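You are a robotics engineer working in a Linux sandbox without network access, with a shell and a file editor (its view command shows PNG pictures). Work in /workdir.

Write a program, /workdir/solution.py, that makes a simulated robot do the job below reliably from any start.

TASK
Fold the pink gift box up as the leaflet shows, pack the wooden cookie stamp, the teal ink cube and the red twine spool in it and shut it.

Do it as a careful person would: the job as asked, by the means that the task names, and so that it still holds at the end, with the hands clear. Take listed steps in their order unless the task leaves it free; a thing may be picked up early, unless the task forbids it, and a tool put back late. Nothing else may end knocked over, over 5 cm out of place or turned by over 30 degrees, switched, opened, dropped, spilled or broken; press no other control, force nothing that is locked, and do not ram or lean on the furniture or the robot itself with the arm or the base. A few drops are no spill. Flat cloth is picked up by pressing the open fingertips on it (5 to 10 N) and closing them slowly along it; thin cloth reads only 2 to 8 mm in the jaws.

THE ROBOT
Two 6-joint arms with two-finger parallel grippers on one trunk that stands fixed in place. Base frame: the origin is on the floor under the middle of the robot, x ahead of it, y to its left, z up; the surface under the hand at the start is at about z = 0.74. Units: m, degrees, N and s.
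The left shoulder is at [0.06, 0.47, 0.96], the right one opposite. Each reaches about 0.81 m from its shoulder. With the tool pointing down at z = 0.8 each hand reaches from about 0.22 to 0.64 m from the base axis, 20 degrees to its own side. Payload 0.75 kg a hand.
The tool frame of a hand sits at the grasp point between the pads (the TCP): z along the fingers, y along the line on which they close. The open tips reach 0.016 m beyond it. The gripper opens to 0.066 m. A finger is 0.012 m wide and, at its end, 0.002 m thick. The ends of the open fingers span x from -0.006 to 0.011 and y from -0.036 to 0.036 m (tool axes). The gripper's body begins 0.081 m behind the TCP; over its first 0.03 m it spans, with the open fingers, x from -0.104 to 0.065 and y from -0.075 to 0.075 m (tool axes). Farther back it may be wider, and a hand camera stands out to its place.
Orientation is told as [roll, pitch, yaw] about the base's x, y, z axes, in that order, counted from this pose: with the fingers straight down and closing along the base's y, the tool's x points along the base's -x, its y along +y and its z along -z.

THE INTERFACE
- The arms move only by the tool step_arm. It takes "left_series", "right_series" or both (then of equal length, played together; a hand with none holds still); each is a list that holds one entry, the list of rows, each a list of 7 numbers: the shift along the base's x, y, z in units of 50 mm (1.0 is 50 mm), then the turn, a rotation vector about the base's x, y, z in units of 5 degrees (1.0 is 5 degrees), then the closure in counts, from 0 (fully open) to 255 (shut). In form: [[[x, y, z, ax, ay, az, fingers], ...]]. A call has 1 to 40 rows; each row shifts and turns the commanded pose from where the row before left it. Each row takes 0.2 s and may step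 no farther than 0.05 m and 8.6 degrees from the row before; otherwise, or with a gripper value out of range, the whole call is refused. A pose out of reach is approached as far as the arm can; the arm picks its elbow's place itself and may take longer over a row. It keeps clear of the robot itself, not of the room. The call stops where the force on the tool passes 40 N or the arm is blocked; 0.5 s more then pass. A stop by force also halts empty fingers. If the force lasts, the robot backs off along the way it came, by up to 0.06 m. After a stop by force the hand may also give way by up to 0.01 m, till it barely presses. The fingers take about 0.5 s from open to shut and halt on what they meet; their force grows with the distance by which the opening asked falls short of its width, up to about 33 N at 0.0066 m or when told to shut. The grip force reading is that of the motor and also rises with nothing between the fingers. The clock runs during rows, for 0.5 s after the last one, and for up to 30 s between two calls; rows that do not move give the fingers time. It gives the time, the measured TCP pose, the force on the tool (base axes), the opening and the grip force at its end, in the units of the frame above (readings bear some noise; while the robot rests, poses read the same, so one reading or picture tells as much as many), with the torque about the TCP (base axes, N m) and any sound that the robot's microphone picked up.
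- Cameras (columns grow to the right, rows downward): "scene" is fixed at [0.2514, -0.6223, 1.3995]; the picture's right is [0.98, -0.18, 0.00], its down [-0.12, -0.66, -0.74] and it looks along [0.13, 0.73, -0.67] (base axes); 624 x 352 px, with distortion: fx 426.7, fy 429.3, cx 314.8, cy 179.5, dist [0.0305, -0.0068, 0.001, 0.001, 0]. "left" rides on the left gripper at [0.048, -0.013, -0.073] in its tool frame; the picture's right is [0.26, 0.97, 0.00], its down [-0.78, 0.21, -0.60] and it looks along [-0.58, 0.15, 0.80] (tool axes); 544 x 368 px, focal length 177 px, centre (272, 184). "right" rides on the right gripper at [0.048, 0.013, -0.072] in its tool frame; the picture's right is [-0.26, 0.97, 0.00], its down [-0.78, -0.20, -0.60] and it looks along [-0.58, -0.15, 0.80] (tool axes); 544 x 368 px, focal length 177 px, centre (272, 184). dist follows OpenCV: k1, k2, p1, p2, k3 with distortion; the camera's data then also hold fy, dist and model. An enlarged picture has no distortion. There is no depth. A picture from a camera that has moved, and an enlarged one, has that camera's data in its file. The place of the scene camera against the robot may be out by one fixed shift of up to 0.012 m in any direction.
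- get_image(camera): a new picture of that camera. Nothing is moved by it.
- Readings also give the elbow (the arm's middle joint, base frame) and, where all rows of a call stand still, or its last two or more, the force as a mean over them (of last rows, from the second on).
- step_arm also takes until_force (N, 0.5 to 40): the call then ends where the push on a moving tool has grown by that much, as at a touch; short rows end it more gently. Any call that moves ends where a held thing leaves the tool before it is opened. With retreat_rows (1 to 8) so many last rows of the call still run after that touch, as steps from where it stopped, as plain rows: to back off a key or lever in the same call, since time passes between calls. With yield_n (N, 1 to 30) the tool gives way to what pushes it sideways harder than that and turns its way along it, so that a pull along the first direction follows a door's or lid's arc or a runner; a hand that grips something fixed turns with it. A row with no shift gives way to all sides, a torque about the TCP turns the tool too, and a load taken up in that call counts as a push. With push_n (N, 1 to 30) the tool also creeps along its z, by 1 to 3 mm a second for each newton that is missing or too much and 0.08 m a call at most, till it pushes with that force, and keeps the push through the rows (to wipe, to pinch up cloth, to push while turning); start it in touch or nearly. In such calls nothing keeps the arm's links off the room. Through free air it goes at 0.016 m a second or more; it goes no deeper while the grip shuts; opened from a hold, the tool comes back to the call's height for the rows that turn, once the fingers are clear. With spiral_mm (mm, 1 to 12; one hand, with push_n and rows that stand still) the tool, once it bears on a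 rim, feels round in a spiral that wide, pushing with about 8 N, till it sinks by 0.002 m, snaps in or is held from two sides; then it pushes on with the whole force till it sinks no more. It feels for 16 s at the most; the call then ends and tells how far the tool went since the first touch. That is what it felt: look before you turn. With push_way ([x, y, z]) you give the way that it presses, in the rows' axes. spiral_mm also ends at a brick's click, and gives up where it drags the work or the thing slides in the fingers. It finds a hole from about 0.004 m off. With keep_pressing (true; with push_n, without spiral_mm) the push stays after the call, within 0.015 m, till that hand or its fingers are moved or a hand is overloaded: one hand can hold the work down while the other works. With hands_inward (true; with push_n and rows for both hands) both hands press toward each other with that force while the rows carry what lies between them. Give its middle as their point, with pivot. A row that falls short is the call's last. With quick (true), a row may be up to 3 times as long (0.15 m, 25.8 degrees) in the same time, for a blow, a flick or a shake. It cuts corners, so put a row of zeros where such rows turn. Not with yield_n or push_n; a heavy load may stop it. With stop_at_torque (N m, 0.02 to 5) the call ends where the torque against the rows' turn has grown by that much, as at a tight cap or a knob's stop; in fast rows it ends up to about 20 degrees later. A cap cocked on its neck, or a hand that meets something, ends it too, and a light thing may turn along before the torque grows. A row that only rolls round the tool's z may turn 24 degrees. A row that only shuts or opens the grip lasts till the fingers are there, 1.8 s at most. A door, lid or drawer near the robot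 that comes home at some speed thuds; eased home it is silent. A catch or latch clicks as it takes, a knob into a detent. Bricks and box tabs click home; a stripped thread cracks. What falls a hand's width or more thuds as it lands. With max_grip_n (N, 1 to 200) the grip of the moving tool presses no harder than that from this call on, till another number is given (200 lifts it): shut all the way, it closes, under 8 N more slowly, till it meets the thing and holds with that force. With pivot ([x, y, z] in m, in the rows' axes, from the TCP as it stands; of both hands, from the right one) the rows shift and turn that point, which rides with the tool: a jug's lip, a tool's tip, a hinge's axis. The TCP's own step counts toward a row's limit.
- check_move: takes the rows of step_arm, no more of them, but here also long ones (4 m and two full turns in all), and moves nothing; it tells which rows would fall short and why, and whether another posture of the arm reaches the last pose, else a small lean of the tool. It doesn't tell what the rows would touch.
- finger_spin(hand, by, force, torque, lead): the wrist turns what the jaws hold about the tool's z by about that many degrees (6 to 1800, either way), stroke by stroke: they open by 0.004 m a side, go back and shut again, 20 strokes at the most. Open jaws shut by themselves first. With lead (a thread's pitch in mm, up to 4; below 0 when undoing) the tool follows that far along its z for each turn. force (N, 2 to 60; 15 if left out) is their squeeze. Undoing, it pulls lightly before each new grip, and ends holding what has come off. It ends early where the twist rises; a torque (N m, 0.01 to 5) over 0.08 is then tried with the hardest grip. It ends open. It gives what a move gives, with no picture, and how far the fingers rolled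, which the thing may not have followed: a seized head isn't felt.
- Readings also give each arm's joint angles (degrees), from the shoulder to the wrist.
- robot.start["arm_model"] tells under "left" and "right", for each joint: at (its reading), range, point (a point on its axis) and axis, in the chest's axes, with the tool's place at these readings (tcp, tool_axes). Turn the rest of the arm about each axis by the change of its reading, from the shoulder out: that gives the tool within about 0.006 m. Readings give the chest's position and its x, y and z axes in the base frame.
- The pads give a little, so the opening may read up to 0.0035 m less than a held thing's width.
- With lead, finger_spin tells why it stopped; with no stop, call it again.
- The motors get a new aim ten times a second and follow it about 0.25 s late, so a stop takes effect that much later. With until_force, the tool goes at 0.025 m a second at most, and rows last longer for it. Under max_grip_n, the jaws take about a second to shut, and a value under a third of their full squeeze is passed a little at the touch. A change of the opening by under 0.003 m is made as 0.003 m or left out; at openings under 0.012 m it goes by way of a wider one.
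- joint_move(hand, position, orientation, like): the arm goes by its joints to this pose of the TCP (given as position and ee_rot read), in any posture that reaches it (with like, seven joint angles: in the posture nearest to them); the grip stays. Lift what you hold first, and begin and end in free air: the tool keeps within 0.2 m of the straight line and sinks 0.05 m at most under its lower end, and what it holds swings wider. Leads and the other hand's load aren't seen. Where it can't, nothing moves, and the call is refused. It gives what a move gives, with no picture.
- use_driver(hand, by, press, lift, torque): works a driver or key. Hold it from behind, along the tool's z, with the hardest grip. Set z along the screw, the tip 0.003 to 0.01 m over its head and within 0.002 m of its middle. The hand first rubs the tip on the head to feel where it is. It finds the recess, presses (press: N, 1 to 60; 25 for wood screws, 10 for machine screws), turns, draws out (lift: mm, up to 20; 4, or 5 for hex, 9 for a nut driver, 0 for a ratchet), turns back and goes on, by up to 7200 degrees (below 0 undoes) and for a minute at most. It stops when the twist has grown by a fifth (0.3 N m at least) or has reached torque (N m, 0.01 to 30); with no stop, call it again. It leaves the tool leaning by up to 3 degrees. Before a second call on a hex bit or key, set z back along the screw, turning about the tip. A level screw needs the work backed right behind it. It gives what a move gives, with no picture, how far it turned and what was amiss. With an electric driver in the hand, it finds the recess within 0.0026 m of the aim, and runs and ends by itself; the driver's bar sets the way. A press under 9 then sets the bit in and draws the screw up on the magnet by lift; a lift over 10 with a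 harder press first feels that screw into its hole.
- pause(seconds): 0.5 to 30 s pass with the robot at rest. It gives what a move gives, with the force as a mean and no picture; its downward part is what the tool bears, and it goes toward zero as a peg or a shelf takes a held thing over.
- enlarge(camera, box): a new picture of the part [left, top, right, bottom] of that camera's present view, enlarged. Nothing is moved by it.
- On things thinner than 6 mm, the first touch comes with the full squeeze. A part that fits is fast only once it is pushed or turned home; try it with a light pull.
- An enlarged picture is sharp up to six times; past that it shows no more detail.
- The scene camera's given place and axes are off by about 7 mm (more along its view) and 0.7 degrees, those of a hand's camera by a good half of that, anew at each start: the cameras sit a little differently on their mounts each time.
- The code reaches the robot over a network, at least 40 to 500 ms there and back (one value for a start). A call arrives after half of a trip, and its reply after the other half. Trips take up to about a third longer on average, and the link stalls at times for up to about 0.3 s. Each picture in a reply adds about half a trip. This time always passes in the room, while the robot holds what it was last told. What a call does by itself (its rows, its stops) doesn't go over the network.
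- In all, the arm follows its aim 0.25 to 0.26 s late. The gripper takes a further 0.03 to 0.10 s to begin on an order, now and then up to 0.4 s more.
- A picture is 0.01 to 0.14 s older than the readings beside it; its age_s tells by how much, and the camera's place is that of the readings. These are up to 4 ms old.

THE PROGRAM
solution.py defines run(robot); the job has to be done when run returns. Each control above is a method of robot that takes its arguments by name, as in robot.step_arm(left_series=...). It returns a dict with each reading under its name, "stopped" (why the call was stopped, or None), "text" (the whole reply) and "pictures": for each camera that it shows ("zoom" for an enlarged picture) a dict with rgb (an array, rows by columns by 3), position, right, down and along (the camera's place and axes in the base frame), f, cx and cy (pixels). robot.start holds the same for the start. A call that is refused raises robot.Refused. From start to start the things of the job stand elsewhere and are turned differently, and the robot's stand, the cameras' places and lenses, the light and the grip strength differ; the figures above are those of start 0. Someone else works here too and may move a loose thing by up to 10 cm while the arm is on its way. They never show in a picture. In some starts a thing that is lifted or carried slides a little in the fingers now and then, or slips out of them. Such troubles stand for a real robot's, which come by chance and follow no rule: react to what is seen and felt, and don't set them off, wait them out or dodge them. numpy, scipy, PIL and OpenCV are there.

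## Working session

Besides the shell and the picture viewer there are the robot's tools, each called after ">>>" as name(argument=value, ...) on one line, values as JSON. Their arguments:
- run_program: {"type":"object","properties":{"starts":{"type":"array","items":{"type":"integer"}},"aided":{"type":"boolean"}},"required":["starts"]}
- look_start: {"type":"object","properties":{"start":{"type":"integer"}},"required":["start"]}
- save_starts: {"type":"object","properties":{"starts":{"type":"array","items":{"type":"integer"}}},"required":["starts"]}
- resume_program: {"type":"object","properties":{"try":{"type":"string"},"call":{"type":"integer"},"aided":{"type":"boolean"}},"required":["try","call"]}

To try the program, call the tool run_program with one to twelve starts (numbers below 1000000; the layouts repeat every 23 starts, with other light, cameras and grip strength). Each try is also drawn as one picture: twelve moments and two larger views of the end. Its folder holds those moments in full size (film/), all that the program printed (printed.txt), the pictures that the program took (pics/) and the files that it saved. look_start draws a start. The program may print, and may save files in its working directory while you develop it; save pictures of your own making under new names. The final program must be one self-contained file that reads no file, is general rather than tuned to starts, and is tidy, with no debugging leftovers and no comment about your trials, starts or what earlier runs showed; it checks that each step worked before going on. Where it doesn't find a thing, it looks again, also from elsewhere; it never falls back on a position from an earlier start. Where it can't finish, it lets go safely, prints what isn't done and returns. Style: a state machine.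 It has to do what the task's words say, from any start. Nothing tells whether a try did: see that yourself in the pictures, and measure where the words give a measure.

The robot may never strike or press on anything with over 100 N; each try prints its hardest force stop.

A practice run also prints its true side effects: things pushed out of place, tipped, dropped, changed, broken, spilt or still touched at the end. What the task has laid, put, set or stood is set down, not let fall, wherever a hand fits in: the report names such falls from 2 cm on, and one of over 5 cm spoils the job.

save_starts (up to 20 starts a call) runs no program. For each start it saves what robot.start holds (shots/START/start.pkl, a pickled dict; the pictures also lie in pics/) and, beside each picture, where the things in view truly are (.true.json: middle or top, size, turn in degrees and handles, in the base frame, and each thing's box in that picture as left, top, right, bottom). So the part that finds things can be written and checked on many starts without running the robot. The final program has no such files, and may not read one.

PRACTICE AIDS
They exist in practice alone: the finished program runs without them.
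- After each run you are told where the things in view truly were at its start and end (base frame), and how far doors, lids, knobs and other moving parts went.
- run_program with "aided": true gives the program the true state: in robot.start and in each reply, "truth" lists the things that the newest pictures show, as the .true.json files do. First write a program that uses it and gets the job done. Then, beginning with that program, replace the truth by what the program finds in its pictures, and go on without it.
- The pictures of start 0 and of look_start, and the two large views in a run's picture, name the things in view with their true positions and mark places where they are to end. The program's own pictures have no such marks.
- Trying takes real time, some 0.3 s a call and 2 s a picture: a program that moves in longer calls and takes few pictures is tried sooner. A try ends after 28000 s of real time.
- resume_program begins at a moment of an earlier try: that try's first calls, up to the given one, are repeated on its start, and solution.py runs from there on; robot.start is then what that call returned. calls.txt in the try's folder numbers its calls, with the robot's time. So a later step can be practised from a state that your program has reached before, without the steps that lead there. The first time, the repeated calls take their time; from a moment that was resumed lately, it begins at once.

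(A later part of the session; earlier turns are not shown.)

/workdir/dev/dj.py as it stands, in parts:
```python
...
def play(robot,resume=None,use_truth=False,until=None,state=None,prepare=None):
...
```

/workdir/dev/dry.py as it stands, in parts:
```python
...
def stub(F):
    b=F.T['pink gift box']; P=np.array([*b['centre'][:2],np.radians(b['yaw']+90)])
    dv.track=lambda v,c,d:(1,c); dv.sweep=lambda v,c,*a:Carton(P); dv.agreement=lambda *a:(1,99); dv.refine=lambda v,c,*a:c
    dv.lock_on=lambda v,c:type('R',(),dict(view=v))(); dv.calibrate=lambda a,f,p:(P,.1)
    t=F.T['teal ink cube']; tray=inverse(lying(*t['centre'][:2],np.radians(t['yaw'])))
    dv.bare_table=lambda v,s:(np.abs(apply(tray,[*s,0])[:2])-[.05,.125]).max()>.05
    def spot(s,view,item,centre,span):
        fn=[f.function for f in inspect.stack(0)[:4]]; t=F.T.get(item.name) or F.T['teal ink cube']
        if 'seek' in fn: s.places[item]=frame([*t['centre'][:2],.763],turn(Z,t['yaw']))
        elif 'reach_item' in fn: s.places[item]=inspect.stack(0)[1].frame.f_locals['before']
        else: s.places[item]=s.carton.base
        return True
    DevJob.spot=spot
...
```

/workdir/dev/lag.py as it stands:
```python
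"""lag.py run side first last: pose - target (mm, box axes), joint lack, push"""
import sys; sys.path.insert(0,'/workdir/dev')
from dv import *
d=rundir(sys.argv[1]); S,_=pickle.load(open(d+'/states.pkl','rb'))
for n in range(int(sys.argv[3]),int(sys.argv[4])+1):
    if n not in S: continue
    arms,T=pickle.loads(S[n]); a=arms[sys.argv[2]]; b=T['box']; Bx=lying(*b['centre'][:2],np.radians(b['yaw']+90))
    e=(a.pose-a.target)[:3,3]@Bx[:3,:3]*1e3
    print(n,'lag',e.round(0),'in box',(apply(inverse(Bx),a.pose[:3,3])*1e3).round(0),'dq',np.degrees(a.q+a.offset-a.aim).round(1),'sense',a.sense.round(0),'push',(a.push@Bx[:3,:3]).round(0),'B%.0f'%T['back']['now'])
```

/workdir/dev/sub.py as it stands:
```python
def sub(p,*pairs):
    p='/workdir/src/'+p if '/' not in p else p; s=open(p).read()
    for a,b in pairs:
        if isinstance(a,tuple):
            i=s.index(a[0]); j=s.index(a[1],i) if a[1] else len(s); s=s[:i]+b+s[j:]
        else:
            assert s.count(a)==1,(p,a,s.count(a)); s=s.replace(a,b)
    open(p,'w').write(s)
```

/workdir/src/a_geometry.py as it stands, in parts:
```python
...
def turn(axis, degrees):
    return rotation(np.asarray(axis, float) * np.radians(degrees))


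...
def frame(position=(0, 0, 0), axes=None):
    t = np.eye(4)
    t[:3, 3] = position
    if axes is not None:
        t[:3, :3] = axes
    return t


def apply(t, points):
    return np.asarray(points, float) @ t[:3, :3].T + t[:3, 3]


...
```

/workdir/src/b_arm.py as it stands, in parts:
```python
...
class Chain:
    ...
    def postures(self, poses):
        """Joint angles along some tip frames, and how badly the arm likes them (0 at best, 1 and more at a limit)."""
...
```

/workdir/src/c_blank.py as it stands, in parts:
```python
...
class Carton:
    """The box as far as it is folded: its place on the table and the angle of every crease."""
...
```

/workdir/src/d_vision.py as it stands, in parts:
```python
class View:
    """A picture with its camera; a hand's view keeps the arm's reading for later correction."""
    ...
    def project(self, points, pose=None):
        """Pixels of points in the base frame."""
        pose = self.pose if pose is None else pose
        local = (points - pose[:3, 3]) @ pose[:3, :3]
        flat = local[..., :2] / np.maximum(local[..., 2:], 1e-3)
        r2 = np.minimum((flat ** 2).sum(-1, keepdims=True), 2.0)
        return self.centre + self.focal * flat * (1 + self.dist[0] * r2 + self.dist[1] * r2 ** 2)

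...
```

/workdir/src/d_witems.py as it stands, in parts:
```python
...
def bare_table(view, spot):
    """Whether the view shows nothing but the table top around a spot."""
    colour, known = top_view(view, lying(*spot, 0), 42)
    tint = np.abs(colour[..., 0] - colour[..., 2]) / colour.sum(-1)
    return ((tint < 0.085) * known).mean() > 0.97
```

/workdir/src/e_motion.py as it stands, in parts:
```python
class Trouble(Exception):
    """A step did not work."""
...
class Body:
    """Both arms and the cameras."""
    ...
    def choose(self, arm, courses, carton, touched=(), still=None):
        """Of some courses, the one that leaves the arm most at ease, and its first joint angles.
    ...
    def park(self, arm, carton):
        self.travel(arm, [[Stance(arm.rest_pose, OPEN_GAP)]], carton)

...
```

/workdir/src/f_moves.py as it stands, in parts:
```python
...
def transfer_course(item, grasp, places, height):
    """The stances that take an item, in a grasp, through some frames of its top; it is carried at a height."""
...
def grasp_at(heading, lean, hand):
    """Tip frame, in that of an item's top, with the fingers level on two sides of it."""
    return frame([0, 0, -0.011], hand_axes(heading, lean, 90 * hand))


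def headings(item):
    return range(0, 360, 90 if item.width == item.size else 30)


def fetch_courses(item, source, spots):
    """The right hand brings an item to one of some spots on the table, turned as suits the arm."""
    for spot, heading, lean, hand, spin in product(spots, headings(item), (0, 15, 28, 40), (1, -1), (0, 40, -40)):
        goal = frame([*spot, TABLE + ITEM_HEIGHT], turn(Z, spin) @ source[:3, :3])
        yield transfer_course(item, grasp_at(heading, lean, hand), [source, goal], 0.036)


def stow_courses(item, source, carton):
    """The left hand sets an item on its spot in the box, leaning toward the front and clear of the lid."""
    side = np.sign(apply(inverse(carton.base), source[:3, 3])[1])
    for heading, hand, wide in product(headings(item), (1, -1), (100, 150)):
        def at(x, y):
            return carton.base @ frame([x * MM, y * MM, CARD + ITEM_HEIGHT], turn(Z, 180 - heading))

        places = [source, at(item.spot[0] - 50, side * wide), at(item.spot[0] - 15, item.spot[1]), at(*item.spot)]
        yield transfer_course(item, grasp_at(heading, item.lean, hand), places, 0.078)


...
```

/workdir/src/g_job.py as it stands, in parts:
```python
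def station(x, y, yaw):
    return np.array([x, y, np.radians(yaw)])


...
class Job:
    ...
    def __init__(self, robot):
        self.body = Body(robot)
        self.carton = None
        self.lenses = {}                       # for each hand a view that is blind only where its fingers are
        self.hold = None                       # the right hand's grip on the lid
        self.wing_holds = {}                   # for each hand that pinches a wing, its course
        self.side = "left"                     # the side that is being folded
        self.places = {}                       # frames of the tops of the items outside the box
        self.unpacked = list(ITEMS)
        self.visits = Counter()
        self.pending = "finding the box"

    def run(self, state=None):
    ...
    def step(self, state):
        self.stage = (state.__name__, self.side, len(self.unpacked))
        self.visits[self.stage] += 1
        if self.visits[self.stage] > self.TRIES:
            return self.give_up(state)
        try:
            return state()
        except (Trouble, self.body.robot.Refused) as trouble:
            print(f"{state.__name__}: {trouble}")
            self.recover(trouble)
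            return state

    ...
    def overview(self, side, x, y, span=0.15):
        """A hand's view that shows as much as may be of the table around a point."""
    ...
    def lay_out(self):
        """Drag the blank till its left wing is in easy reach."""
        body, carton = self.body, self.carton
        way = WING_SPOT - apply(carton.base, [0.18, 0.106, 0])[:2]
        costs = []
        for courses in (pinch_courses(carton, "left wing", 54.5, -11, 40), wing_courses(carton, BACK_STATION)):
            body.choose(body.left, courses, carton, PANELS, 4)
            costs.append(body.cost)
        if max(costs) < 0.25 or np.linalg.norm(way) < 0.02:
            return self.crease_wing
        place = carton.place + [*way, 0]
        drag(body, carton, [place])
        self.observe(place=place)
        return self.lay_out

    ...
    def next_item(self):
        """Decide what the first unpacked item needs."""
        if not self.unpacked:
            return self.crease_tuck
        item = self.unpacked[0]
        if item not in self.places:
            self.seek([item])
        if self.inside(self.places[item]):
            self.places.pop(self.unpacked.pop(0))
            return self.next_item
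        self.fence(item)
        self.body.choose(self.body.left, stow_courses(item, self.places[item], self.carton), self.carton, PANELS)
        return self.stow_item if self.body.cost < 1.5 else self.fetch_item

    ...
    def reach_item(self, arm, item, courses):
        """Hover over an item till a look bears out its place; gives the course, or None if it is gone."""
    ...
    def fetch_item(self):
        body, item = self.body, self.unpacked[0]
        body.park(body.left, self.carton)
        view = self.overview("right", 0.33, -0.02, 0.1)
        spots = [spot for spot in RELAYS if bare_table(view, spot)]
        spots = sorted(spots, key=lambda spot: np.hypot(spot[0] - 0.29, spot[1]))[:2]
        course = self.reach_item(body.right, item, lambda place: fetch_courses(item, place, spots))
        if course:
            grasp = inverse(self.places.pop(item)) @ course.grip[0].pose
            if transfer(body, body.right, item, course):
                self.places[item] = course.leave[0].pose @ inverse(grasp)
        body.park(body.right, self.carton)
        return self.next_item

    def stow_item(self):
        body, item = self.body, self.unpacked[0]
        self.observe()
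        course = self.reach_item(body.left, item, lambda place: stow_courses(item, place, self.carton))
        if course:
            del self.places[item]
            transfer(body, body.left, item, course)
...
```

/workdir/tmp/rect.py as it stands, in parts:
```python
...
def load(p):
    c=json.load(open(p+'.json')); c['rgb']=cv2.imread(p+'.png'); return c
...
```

>>> resume_program(try="067_start3", call=249, aided=true)

```text
start 3: the program ran to its end; ended at 664 s after 47 calls; force stops 0; side effects: none; picture: runs/068_start3/film.png
truly, at the start (base frame, m): pink gift box middle [0.38, 0.262, 0.741], turned -89.0 degrees; wooden cookie stamp middle [0.455, -0.078, 0.753], turned 164.0 degrees; pink gift box inside top [0.384, 0.263, 0.743], turned -89.0 degrees; teal ink cube middle [0.434, -0.15, 0.753], turned 164.0 degrees; red twine spool middle [0.413, -0.222, 0.753], turned 164.0 degrees; pink gift box front wall middle [0.289, 0.261, 0.741], turned to 0.0 degrees (shut 90.0, open 0.0); pink gift box right front ear middle [0.293, 0.145, 0.741], turned to -0.0 degrees (shut 90.0, open 0.0); pink gift box right outer wall middle [0.382, 0.137, 0.741], turned to -0.0 degrees (shut 90.0, open 0.0); pink gift box back wall middle [0.47, 0.264, 0.741], turned to -0.0 degrees (shut 90.0, open 0.0); pink gift box left front ear middle [0.288, 0.377, 0.741], turned to -0.0 degrees (shut 90.0, open 0.0); pink gift box right wall top middle [0.382, 0.103, 0.741], turned to 0.0 degrees (shut 90.0, open 0.0); pink gift box left outer wall middle [0.377, 0.387, 0.741], turned to -0.0 degrees (shut 90.0, open 0.0); pink gift box right back ear middle [0.471, 0.148, 0.741], turned to 0.0 degrees (shut 90.0, open 0.0); narrow kit tray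 middle [0.434, -0.15, 0.745], turned 164.0 degrees; pink gift box right inner wall middle [0.383, 0.068, 0.741], turned to 0.0 degrees (shut 90.0, open 0.0); pink gift box left wall top middle [0.377, 0.422, 0.741], turned to 0.0 degrees (shut 90.0, open 0.0)
truly, at the end (base frame, m): pink gift box middle [0.354, 0.248, 0.741], turned -153.0 degrees; wooden cookie stamp middle [0.455, -0.078, 0.753], turned 164.0 degrees; pink gift box inside top [0.356, 0.244, 0.743], turned -153.0 degrees; teal ink cube middle [0.434, -0.15, 0.753], turned 164.0 degrees; red twine spool middle [0.413, -0.222, 0.753], turned 164.0 degrees; pink gift box tuck flap middle [0.374, 0.209, 0.946], turned to 0.1 degrees (shut 90.0, open 0.0); pink gift box left lid wing middle [0.472, 0.247, 0.862], turned to -2.8 degrees (shut 90.0, open 0.0); pink gift box lid middle [0.377, 0.201, 0.862], turned to 5.0 degrees (shut 90.0, open 0.0); pink gift box left wall top middle [0.435, 0.288, 0.805], turned to 78.6 degrees (shut 90.0, open 0.0); pink gift box right lid wing middle [0.283, 0.154, 0.862], turned to 0.2 degrees (shut 90.0, open 0.0); pink gift box left inner wall middle [0.431, 0.287, 0.775], turned to 100.6 degrees (shut 90.0, open 0.0); pink gift box left outer wall middle [0.438, 0.29, 0.773], turned to 89.7 degrees (shut 90.0, open 0.0); pink gift box front wall middle [0.328, 0.3, 0.773], turned to 90.6 degrees (shut 90.0, open 0.0); pink gift box back wall middle [0.38, 0.196, 0.773], turned to 90.7 degrees (shut 90.0, open 0.0); pink gift box right front ear middle [0.221, 0.259, 0.772], turned to -23.6 degrees (shut 90.0, open 0.0); pink gift box right back ear middle [0.276, 0.143, 0.772], turned to -0.2 degrees (shut 90.0, open 0.0)
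truly, parts that move: pink gift box front wall turns from 90 (shut) to 0 (open) degrees: 0 at the start, 0 to 153.1 on the way, 90.6 at the end; pink gift box right front ear turns from 90 (shut) to 0 (open) degrees: -0 at the start, -47 to 0.3 on the way, -23.6 at the end; pink gift box right outer wall turns from 90 (shut) to 0 (open) degrees: -0 at the start, -0.4 to 2.3 on the way, 0.1 at the end; pink gift box back wall turns from 90 (shut) to 0 (open) degrees: -0 at the start, -0 to 91.8 on the way, 90.7 at the end; pink gift box left front ear turns from 90 (shut) to 0 (open) degrees: -0 at the start, -47 to 137.6 on the way, 89.5 at the end; pink gift box right wall top turns from 90 (shut) to 0 (open) degrees: 0 at the start, -0.3 to 3.1 on the way, 1.1 at the end; pink gift box left outer wall turns from 90 (shut) to 0 (open) degrees: -0 at the start, -0 to 93.3 on the way, 89.7 at the end; pink gift box right back ear turns from 90 (shut) to 0 (open) degrees: 0 at the start, -0.2 to 0.2 on the way, -0.2 at the end
[249 562s] square_walls
     B=82 lid=8 |360 238 -63  ~ 0.91 err -1.9 -0.7 0.2 B82:-6 lid8:+7
     B=91 lid=0 Lt=20 |361 241 -63  ~ 0.89 err -2.4 -1.3 -0.1 Lt20:+5
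     F=92 Lt=25 |362 241 -64  ~ 0.95 err -0.3 -1.0 0.1 
[268 607s] roll_side
  [275] row 5 (left hand): the held thing left the tool
  [279] SOUND heard click, click
     Lfe=90 Lbe=90 Lo=91 Lt=85 Li=95 |361 243 -64  ~ 0.96 err 0.6 -0.2 0.1 
     lid=5 Lt=79 Li=101 Ro=3 |357 248 -63  ~ 0.84 err 1.1 -1.1 0.2 lid5:-5 Lt79:+6 Li101:-6
[296 663s] fold_back_ear STOP
[296 663s] end, real 195s
```

```bash
cd /workdir && cat > dev/relay.py <<'EOF'
import sys; sys.path.insert(0,'/workdir/dev')
from dj import *
start=pickle.load(open('/workdir/shots/12/start.pkl','rb'))
class F: pass
R=F(); R.start=start; B=Body(R)
B.right.aim=B.right.chain.postures([B.right.rest_pose])[1][0]
ang={'front':90,'back':90}
for s in SIDES: ang|={s+' outer':90,s+' top':85,s+' inner':95,s+' front ear':90,s+' back ear':90}
for place in (station(.375,.22,-188),station(.366,.226,-191)):
  C=Carton(place,ang)
  for item in ITEMS:
    print(item.name)
    for x,y in product((.26,.3,.35,.4),(-.05,-.01,.03)):
        row=[]
        for yaw in range(0,90 if item.width==item.size else 30,15):
            B.choose(B.left,stow_courses(item,frame([x,y,.759],turn(Z,yaw)),C),C,PANELS); row.append(B.cost)
        print('  ',x,y,' '.join('%.1f'%c for c in row),end=' |' if y<.02 else '\n')
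EOF
time python dev/relay.py
```

```text
teal ink cube
   0.26 -0.05 0.2 0.7 0.2 0.2 0.2 0.2 |   0.26 -0.01 0.2 0.2 0.2 0.2 0.2 0.2 |   0.26 0.03 0.2 0.2 0.2 0.2 0.2 0.2
   0.3 -0.05 0.2 0.2 0.2 0.2 0.2 0.2 |   0.3 -0.01 0.2 0.2 0.2 0.2 0.2 0.2 |   0.3 0.03 0.2 0.2 0.2 0.2 0.2 0.2
   0.35 -0.05 0.2 0.2 0.2 0.2 0.2 0.2 |   0.35 -0.01 0.2 0.2 0.2 0.2 0.2 0.2 |   0.35 0.03 0.2 0.2 0.2 0.2 0.2 0.2
   0.4 -0.05 0.3 0.2 0.2 0.2 0.3 0.5 |   0.4 -0.01 0.2 0.2 0.2 0.2 0.2 0.2 |   0.4 0.03 0.2 0.2 0.2 0.2 0.2 0.2
red twine spool
   0.26 -0.05 0.2 0.2 |   0.26 -0.01 0.2 0.2 |   0.26 0.03 0.2 0.2
   0.3 -0.05 0.2 0.2 |   0.3 -0.01 0.2 0.2 |   0.3 0.03 0.2 0.2
   0.35 -0.05 0.2 0.2 |   0.35 -0.01 0.2 0.2 |   0.35 0.03 0.2 0.2
   0.4 -0.05 0.2 0.2 |   0.4 -0.01 0.2 0.2 |   0.4 0.03 0.2 0.2
wooden cookie stamp
   0.26 -0.05 0.2 0.2 0.2 0.2 0.2 0.2 |   0.26 -0.01 0.1 0.1 0.1 0.1 0.1 0.1 |   0.26 0.03 0.1 0.1 0.1 0.1 0.1 0.1
   0.3 -0.05 0.3 0.4 0.4 0.4 0.4 0.4 |   0.3 -0.01 0.1 0.1 0.1 0.1 0.1 0.1 |   0.3 0.03 0.1 0.1 0.1 0.1 0.1 0.1
   0.35 -0.05 0.9 0.8 1.0 1.1 1.1 1.0 |   0.35 -0.01 0.2 0.2 0.2 0.2 0.3 0.2 |   0.35 0.03 0.1 0.1 0.1 0.1 0.1 0.1
   0.4 -0.05 3.7 2.9 2.7 3.2 3.4 3.8 |   0.4 -0.01 0.7 0.6 0.8 0.8 0.8 0.8 |   0.4 0.03 0.2 0.2 0.2 0.2 0.2 0.2
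teal ink cube
   0.26 -0.05 0.1 0.7 0.2 0.1 0.1 0.1 |   0.26 -0.01 0.1 0.2 0.1 0.1 0.1 0.1 |   0.26 0.03 0.1 0.1 0.1 0.1 0.1 0.1
   0.3 -0.05 0.1 0.1 0.1 0.1 0.1 0.1 |   0.3 -0.01 0.1 0.1 0.1 0.1 0.1 0.1 |   0.3 0.03 0.1 0.1 0.1 0.1 0.1 0.1
   0.35 -0.05 0.1 0.1 0.1 0.1 0.1 0.1 |   0.35 -0.01 0.1 0.1 0.1 0.1 0.1 0.1 |   0.35 0.03 0.1 0.1 0.1 0.1 0.1 0.1
   0.4 -0.05 0.3 0.2 0.2 0.2 0.3 0.5 |   0.4 -0.01 0.1 0.1 0.1 0.1 0.1 0.1 |   0.4 0.03 0.1 0.1 0.1 0.1 0.1 0.1
red twine spool
   0.26 -0.05 0.1 0.1 |   0.26 -0.01 0.1 0.1 |   0.26 0.03 0.1 0.1
   0.3 -0.05 0.1 0.1 |   0.3 -0.01 0.1 0.1 |   0.3 0.03 0.1 0.1
   0.35 -0.05 0.1 0.1 |   0.35 -0.01 0.1 0.1 |   0.35 0.03 0.1 0.1
   0.4 -0.05 0.3 0.2 |   0.4 -0.01 0.1 0.1 |   0.4 0.03 0.1 0.1
wooden cookie stamp
   0.26 -0.05 0.2 0.2 0.2 0.2 0.2 0.2 |   0.26 -0.01 0.0 0.0 0.0 0.0 0.0 0.0 |   0.26 0.03 0.0 0.0 0.0 0.0 0.0 0.0
   0.3 -0.05 0.3 0.4 0.4 0.4 0.4 0.4 |   0.3 -0.01 0.0 0.1 0.1 0.1 0.1 0.0 |   0.3 0.03 0.0 0.0 0.0 0.0 0.0 0.0
   0.35 -0.05 0.9 0.8 1.0 1.1 1.1 1.0 |   0.35 -0.01 0.2 0.2 0.2 0.2 0.3 0.2 |   0.35 0.03 0.0 0.0 0.0 0.0 0.0 0.0
   0.4 -0.05 3.7 2.9 2.7 3.2 3.4 3.8 |   0.4 -0.01 0.7 0.6 0.8 0.8 0.8 0.8 |   0.4 0.03 0.2 0.2 0.2 0.2 0.2 0.2
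real	0m8.410s
user	0m8.473s
sys	0m0.088s
```

```bash
cd /workdir && ls runs | tail -3 && grep -n "RELAYS\|cost < 1.5\|leaflet" src/g_job.py
python - <<'EOF'
import pickle,numpy as np
L=pickle.load(open('/workdir/dev/layouts.pkl','rb'))
print(set(n for k in L for n in L[k] if 'gift' not in n))
for k in sorted(L):
    T=L[k]; b=T['pink gift box']; t=T.get('narrow kit tray',T.get('teal ink cube'))
    print(k,np.round(b['centre'][:2],2),round(b['yaw']+90),'tray',np.round(t['centre'][:2],2),round(t['yaw']),[(n[:7],np.round(v['centre'][:2],2).tolist()) for n,v in T.items() if 'leaflet' in n or 'easel' in n])
EOF
```

```text
067_start12
067_start3
068_start3
13:RELAYS = list(product((0.26, 0.3, 0.35, 0.4), (-0.05, -0.01, 0.03)))
124:        """Keep the arms clear of the items on the table, and of the leaflet."""
334:        return self.stow_item if self.body.cost < 1.5 else self.fetch_item
354:        spots = [spot for spot in RELAYS if bare_table(view, spot)]
{'teal ink cube', 'red twine spool', 'narrow kit tray', 'wooden cookie stamp'}
0 [0.32 0.24] -25 tray [ 0.42 -0.2 ] 33 []
1 [0.3  0.13] -8 tray [ 0.33 -0.25] 43 []
2 [0.32 0.24] 24 tray [ 0.29 -0.14] -177 []
3 [0.38 0.26] 1 tray [ 0.43 -0.15] 164 []
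4 [0.3  0.04] 0 tray [ 0.41 -0.31] 170 []
5 [0.43 0.27] 2 tray [ 0.43 -0.11] -109 []
6 [0.39 0.23] 25 tray [ 0.55 -0.15] 97 []
7 [0.35 0.22] -11 tray [ 0.47 -0.14] 164 []
8 [ 0.33 -0.01] 25 tray [ 0.36 -0.3 ] -124 []
9 [0.39 0.18] 19 tray [ 0.55 -0.25] 14 []
10 [0.35 0.21] 19 tray [ 0.4  -0.24] 97 []
11 [0.27 0.19] 30 tray [ 0.48 -0.2 ] -63 []
12 [0.32 0.17] 31 tray [ 0.45 -0.21] 132 []
13 [0.37 0.13] 29 tray [ 0.47 -0.15] -64 []
14 [0.32 0.17] -10 tray [ 0.48 -0.18] 5 []
15 [0.33 0.18] -13 tray [ 0.47 -0.13] 92 []
16 [0.38 0.18] -1 tray [ 0.39 -0.2 ] 105 []
17 [0.36 0.22] -22 tray [ 0.6  -0.11] -151 []
18 [0.35 0.1 ] 39 tray [ 0.34 -0.31] -143 []
19 [0.34 0.25] 24 tray [ 0.42 -0.16] 89 []
```

```bash
cd /workdir && python - <<'EOF'
import sys; sys.path.insert(0,'dev')
from dv import *
ims=[]
for k in (0,4,8,11,17,18):
    s=pickle.load(open('shots/%d/start.pkl'%k,'rb')); p=s['pictures']['scene']; v=View(p); im=p['rgb'].copy()
    for x in (.5,.6,.7,.8):
        for z,col in((.74,(0,0,255)),):
            P=v.project(np.array([[x,y,z] for y in np.linspace(-.3,.6,10)])).astype(np.int32); cv2.polylines(im,[P],False,col,1)
    for y in (0,.2,.4):
        P=v.project(np.array([[x,y,.74] for x in np.linspace(.5,.8,4)])).astype(np.int32); cv2.polylines(im,[P],False,(0,0,255),1)
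    ims.append(im[:,150:])
cv2.imwrite('tmp/a.png',np.vstack([np.hstack(ims[:3]),np.hstack(ims[3:])])[...,::-1])
EOF
```

```text
(no output)
```

View /workdir/tmp/a.png

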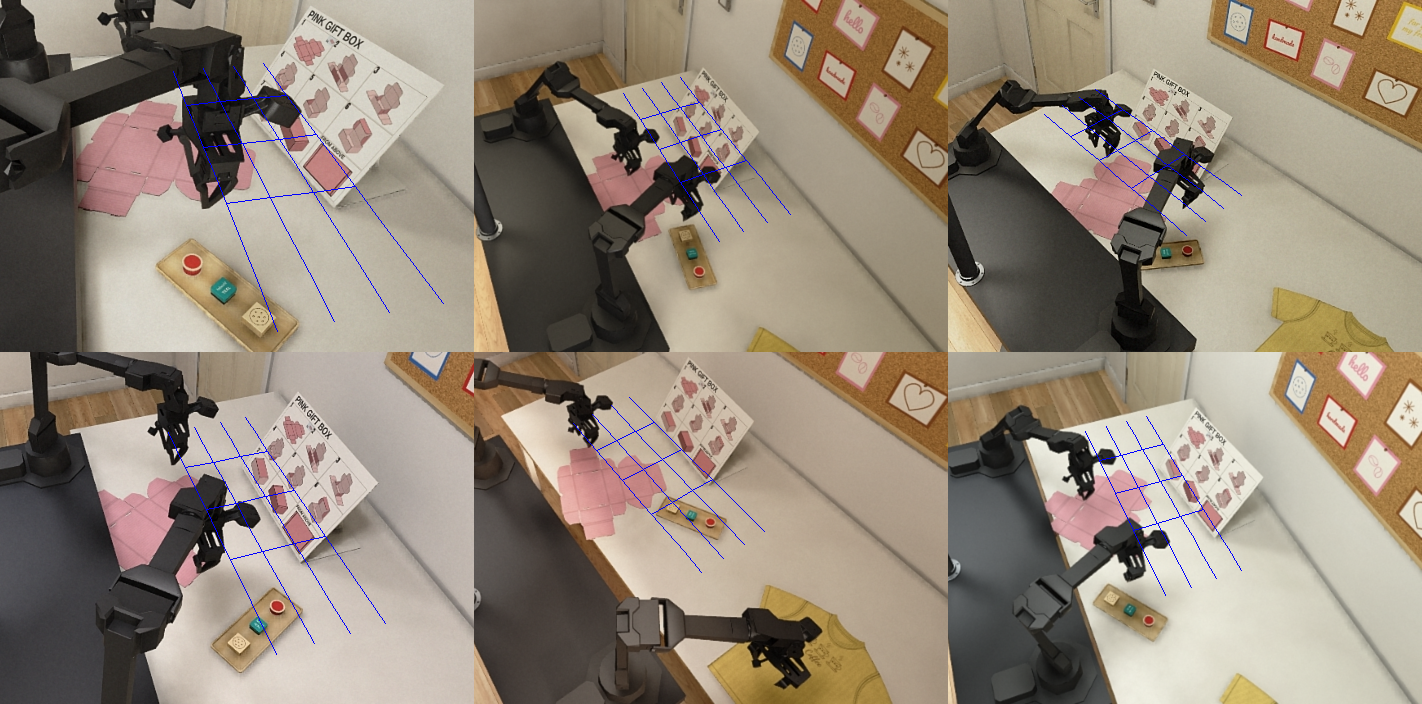

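```bash
cd /workdir && python - <<'EOF'
import sys; sys.path.insert(0,'dev')
from sub import sub
sub('src/g_job.py',
('RELAYS = list(product((0.26, 0.3, 0.35, 0.4), (-0.05, -0.01, 0.03)))','''FAR_EDGE = 0.605                           # the leaflet stands beyond this
RELAYS = [(x, y) for x, y in product((0.26, 0.3, 0.35, 0.4), (-0.05, -0.01, 0.03)) if x - y < 0.37]'''),
('''"""Keep the arms clear of the items on the table, and of the leaflet."""''','''"""Keep the arms clear of the items on the table."""'''),
('''        costs = []
''','''        way[0] = min(way[0], max(FAR_EDGE - apply(carton.base, np.c_[OUTLINE, 0 * OUTLINE[:, 0]])[:, 0].max(), 0))
        costs = []
'''),
('''        return self.stow_item if self.body.cost < 1.5 else self.fetch_item''',
'''        fetched = self.visits["fetch_item", self.side, len(self.unpacked)]
        return self.stow_item if self.body.cost < 0.6 + 0.6 * fetched else self.fetch_item'''),
('''        if self.visits[self.stage] > self.TRIES:''','''        if self.visits[self.stage] > self.TRIES * (3 if state == self.next_item else 1):'''),
('''        self.pending = "finding the box"
''',''),
)
EOF
cat > solution.py <<'EOF'
import sys; sys.path.insert(0,'/workdir/dev')
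from dj import *
def run(robot): play(robot)
EOF
(python dev/dry.py 0 1 2 3 4 5 6 7 8 9 > tmp/dry1.txt 2>&1 &  python dev/dry.py 10 11 12 13 14 15 16 17 18 19 > tmp/dry2.txt 2>&1; wait); cat tmp/dry1.txt tmp/dry2.txt | grep -E '==|cost|Not done|rror|ROW|: ' | tr '\n' ' ' | sed 's/== /\n/g' | cut -c1-400
```

```text
layout 0 
layout 1 
layout 2     F=Fake(k); stub(F); print('
layout',k); play(F)     try: J.run(first)     course = self.reach_item(body.right, item, lambda place: fetch_courses(item, place, spots)) TypeError: 'NoneType' object is not subscriptable 
layout 10 
layout 11 
layout 12 
layout 13 
layout 14 
layout 15   cost 1.6 left [] post 0.19 (d0.55 pitch58 slack20) left wing/rail@1:-2 tuck/cam@16:5 lid/cam@13:8   cost 1.6 left [] post 0.19 (d0.55 pitch58 slack20) left wing/rail@1:-2 tuck/cam@16:5 lid/cam@13:8 
layout 16 
layout 17   cost 3.2 left [] post 0.19 (d0.55 pitch36 slack23) left wing/d405@3:-7 lid/d405@0:-6 tuck/d405@0:2   cost 3.2 left [] post 0.19 (d0.55 pitch36 slack23) left wing/d405@3:-7 lid/d405@0:-6 tuck/d405@0:2 
layout 18 
layout 19 
```

```bash
cd /workdir && sed -i 's/,C),C,PANELS); row/,C),C); row/; s/for place in (station(.375,.22,-188),station(.366,.226,-191))/for place in (station(.372,.222,-188),)/; s/product((.26,.3,.35,.4),(-.05,-.01,.03))/product((.25,.28,.31,.35,.4,.44),(-.05,-.01,.03))/' dev/relay.py && time python dev/relay.py
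```

```text
teal ink cube
   0.25 -0.05 1.0 0.7 0.2 0.2 0.3 4.1 |   0.25 -0.01 0.5 0.2 0.7 0.2 2.8 1.0 |   0.25 0.03 1.5 1.0 1.0 0.8 0.5 2.0
   0.28 -0.05 3.6 0.4 0.5 0.2 0.2 2.1 |   0.28 -0.01 0.8 0.4 0.4 1.1 0.4 2.8 |   0.28 0.03 1.2 1.8 2.0 1.5 0.4 0.5
   0.31 -0.05 5.5 2.5 0.9 0.4 0.2 0.2 |   0.31 -0.01 1.8 0.7 0.3 0.3 1.1 0.4 |   0.31 0.03 0.5 0.2 2.7 0.5 0.5 1.0
   0.35 -0.05 0.2 2.6 3.1 1.0 0.4 0.2 |   0.35 -0.01 0.8 0.8 0.7 0.3 0.4 1.0 |   0.35 0.03 1.5 0.6 0.2 0.6 0.9 2.8
   0.4 -0.05 0.3 0.2 1.6 3.8 5.0 0.7 |   0.4 -0.01 1.2 1.1 2.7 1.4 0.4 1.9 |   0.4 0.03 0.8 0.8 0.9 0.3 0.3 2.1
   0.44 -0.05 1.4 0.6 1.0 3.4 5.5 7.3 |   0.44 -0.01 2.0 2.1 0.5 3.0 1.9 0.6 |   0.44 0.03 1.1 1.2 1.7 1.1 0.4 0.3
red twine spool
   0.25 -0.05 0.3 0.3 |   0.25 -0.01 0.5 0.3 |   0.25 0.03 0.6 0.9
   0.28 -0.05 0.3 0.3 |   0.28 -0.01 0.4 0.4 |   0.28 0.03 0.5 0.6
   0.31 -0.05 0.3 0.3 |   0.31 -0.01 0.3 0.3 |   0.31 0.03 0.6 0.3
   0.35 -0.05 0.3 0.3 |   0.35 -0.01 0.4 0.3 |   0.35 0.03 0.3 0.6
   0.4 -0.05 0.4 0.3 |   0.4 -0.01 0.5 1.1 |   0.4 0.03 0.3 0.4
   0.44 -0.05 1.1 0.7 |   0.44 -0.01 0.5 0.6 |   0.44 0.03 0.5 0.3
wooden cookie stamp
   0.25 -0.05 0.7 0.6 0.5 0.5 0.4 0.7 |   0.25 -0.01 0.3 0.3 0.3 0.3 0.4 0.3 |   0.25 0.03 0.8 0.3 0.3 0.7 0.8 1.7
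   0.28 -0.05 0.5 0.8 0.7 0.6 0.6 0.5 |   0.28 -0.01 0.4 0.3 0.3 0.3 0.3 0.4 |   0.28 0.03 0.3 0.3 0.3 0.3 0.3 0.3
   0.31 -0.05 0.7 1.0 1.0 0.9 0.8 0.7 |   0.31 -0.01 0.4 0.4 0.4 0.4 0.4 0.3 |   0.31 0.03 0.3 0.3 0.3 0.3 0.3 0.3
   0.35 -0.05 1.2 1.1 2.0 1.7 1.4 1.3 |   0.35 -0.01 0.5 0.6 0.7 0.6 0.5 0.5 |   0.35 0.03 0.3 0.4 0.3 0.3 0.4 0.3
   0.4 -0.05 4.1 4.2 3.8 3.8 4.1 4.2 |   0.4 -0.01 1.0 0.9 1.5 1.4 1.2 1.1 |   0.4 0.03 0.4 0.4 0.6 0.6 0.5 0.5
   0.44 -0.05 10.8 10.3 10.2 10.5 11.0 11.7 |   0.44 -0.01 8.6 6.0 4.8 5.7 6.4 8.0 |   0.44 0.03 0.8 0.7 1.0 1.2 1.0 0.9
real	0m18.567s
user	0m18.287s
sys	0m0.448s
```

```bash
cd /workdir && python - <<'EOF'
import sys; sys.path.insert(0,'dev')
from sub import sub
sub('src/f_moves.py',
(('def fetch_courses(item, source, spots):','def stow_courses'),'''def fetch_courses(item, source, relays):
    """The right hand brings an item to one of some relays: spots on the table, each with a turn of the item."""
    for relay, heading, lean, hand in product(relays, headings(item), (0, 15, 28, 40), (1, -1)):
        yield transfer_course(item, grasp_at(heading, lean, hand), [source, relayed(source, *relay)], 0.036)


def relayed(source, spot, spin):
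    return frame([*spot, TABLE + ITEM_HEIGHT], turn(Z, spin) @ source[:3, :3])


'''))
sub('src/g_job.py',
('''RELAYS = [(x, y) for x, y in product((0.26, 0.3, 0.35, 0.4), (-0.05, -0.01, 0.03)) if x - y < 0.37]''',
'''RELAYS = [(0.26, -0.04), (0.3, -0.04), (0.26, -0.005), (0.3, -0.005), (0.35, -0.005),
          (0.27, 0.035), (0.31, 0.035), (0.35, 0.035), (0.4, 0.035)]'''),
('''        self.body.choose(self.body.left, stow_courses(item, self.places[item], self.carton), self.carton, PANELS)
''',''),
('''self.body.cost < 0.6 + 0.6 * fetched else self.fetch_item
''','''self.stow_cost(item, self.places[item]) < 0.7 + 0.6 * fetched else self.fetch_item

    def stow_cost(self, item, place):
        self.body.choose(self.body.left, stow_courses(item, place, self.carton), self.carton)
        return self.body.cost
'''),
(('''        view = self.overview("right", 0.33, -0.02, 0.1)''','''        if course:
            grasp'''),'''        body.park(body.right, self.carton)
        relays = product(RELAYS, range(-30, 60, 15 if item.width == item.size else 30))
        relays = sorted(relays, key=lambda relay: self.stow_cost(item, relayed(self.places[item], *relay)))
        view = self.overview("right", 0.33, 0, 0.1)
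        relays = [(spot, spin) for spot, spin in relays if bare_table(view, spot)][:5]
        if not relays:
            raise Trouble("there is no free spot between the hands")
        course = self.reach_item(body.right, item, lambda place: fetch_courses(item, place, relays))
'''),
)
EOF
sed -n '/def next_item/,/def crease_tuck/p' src/g_job.py | head -60; sed -i 's/.max()>.05$/.max()>.045/' dev/dry.py
(python dev/dry.py 0 1 2 3 4 5 6 7 8 9 > tmp/dry1.txt 2>&1 &  python dev/dry.py 10 11 12 13 14 15 16 17 18 19 > tmp/dry2.txt 2>&1; wait); cat tmp/dry1.txt tmp/dry2.txt | grep -E '==|cost|Not done|rror|ROW|: |fetch|end,' | sed 's/\[.*\] fetch_item/f/; s/, real.*//' | tr '\n' ' ' | sed 's/== /\n/g' | cut -c1-400
```

```text
    def next_item(self):
        """Decide what the first unpacked item needs."""
        if not self.unpacked:
            return self.crease_tuck
        item = self.unpacked[0]
        if item not in self.places:
            self.seek([item])
        if self.inside(self.places[item]):
            self.places.pop(self.unpacked.pop(0))
            return self.next_item
        self.fence(item)
        fetched = self.visits["fetch_item", self.side, len(self.unpacked)]
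        return self.stow_item if self.stow_cost(item, self.places[item]) < 0.7 + 0.6 * fetched else self.fetch_item

    def stow_cost(self, item, place):
        self.body.choose(self.body.left, stow_courses(item, place, self.carton), self.carton)
        return self.body.cost

    def inside(self, place):
        return (np.abs(apply(inverse(self.carton.base), place[:3, 3])[:2]) < [0.045, 0.07]).all()

    def reach_item(self, arm, item, courses):
        """Hover over an item till a look bears out its place; gives the course, or None if it is gone."""
        for _ in range(3):
            before = self.places.pop(item)
            course = self.body.travel(arm, courses(before), self.carton)
            view = self.body.look(arm.side)
            if not self.spot(view, item, before[:3, 3], 130):
                return None
            if apart(before, self.places[item])[0] < 0.012:
                return self.body.travel(arm, courses(self.places[item]), self.carton)

    def fetch_item(self):
        body, item = self.body, self.unpacked[0]
        body.park(body.left, self.carton)
        body.park(body.right, self.carton)
        relays = product(RELAYS, range(-30, 60, 15 if item.width == item.size else 30))
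        relays = sorted(relays, key=lambda relay: self.stow_cost(item, relayed(self.places[item], *relay)))
        view = self.overview("right", 0.33, 0, 0.1)
        relays = [(spot, spin) for spot, spin in relays if bare_table(view, spot)][:5]
        if not relays:
            raise Trouble("there is no free spot between the hands")
        course = self.reach_item(body.right, item, lambda place: fetch_courses(item, place, relays))
        if course:
            grasp = inverse(self.places.pop(item)) @ course.grip[0].pose
            if transfer(body, body.right, item, course):
                self.places[item] = course.leave[0].pose @ inverse(grasp)
        body.park(body.right, self.carton)
        return self.next_item

    def stow_item(self):
        body, item = self.body, self.unpacked[0]
        self.observe()
        course = self.reach_item(body.left, item, lambda place: stow_courses(item, place, self.carton))
        if course:
            del self.places[item]
            transfer(body, body.left, item, course)
            self.spot(self.overview("left", *apply(self.carton.base, [-0.02, 0, 0])[:2], 0.06), item, self.carton.place, 130)
        return self.next_item


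layout 0 f f f [528 1017s] end 
layout 1 f f f [534 1041s] end 
layout 2 f f f [515 1038s] end 
layout 3 f f f [529 1020s] end 
layout 4 f f f [529 1052s] end 
layout 5 f f f [530 1003s] end 
layout 6 f f f [517 975s] end 
layout 7 f f f [530 1016s] end 
layout 8 f f f [529 1056s] end 
layout 9 f f f [532 1032s] end 
layout 10 f f f [517 984s] end 
layout 11 f f f [517 981s] end 
layout 12 f f f [520 1025s] end 
layout 13 f f f [533 1005s] end 
layout 14 f f f [533 1035s] end 
layout 15 f f f [534 1034s] end 
layout 16 f f f [529 1033s] end 
layout 17 f f f [531 1000s] end 
layout 18 f f f [517 1037s] end 
layout 19 f f f [517 987s] end 
```

```bash
cd /workdir && df -h /workdir | tail -1 && du -sh runs && free -m | head -2
```

```text
/dev/vda        252G  2.8G   79G   4% /
1.4G	runs
               total        used        free      shared  buff/cache   available
Mem:            3984         291        3681          13         235        3693
```

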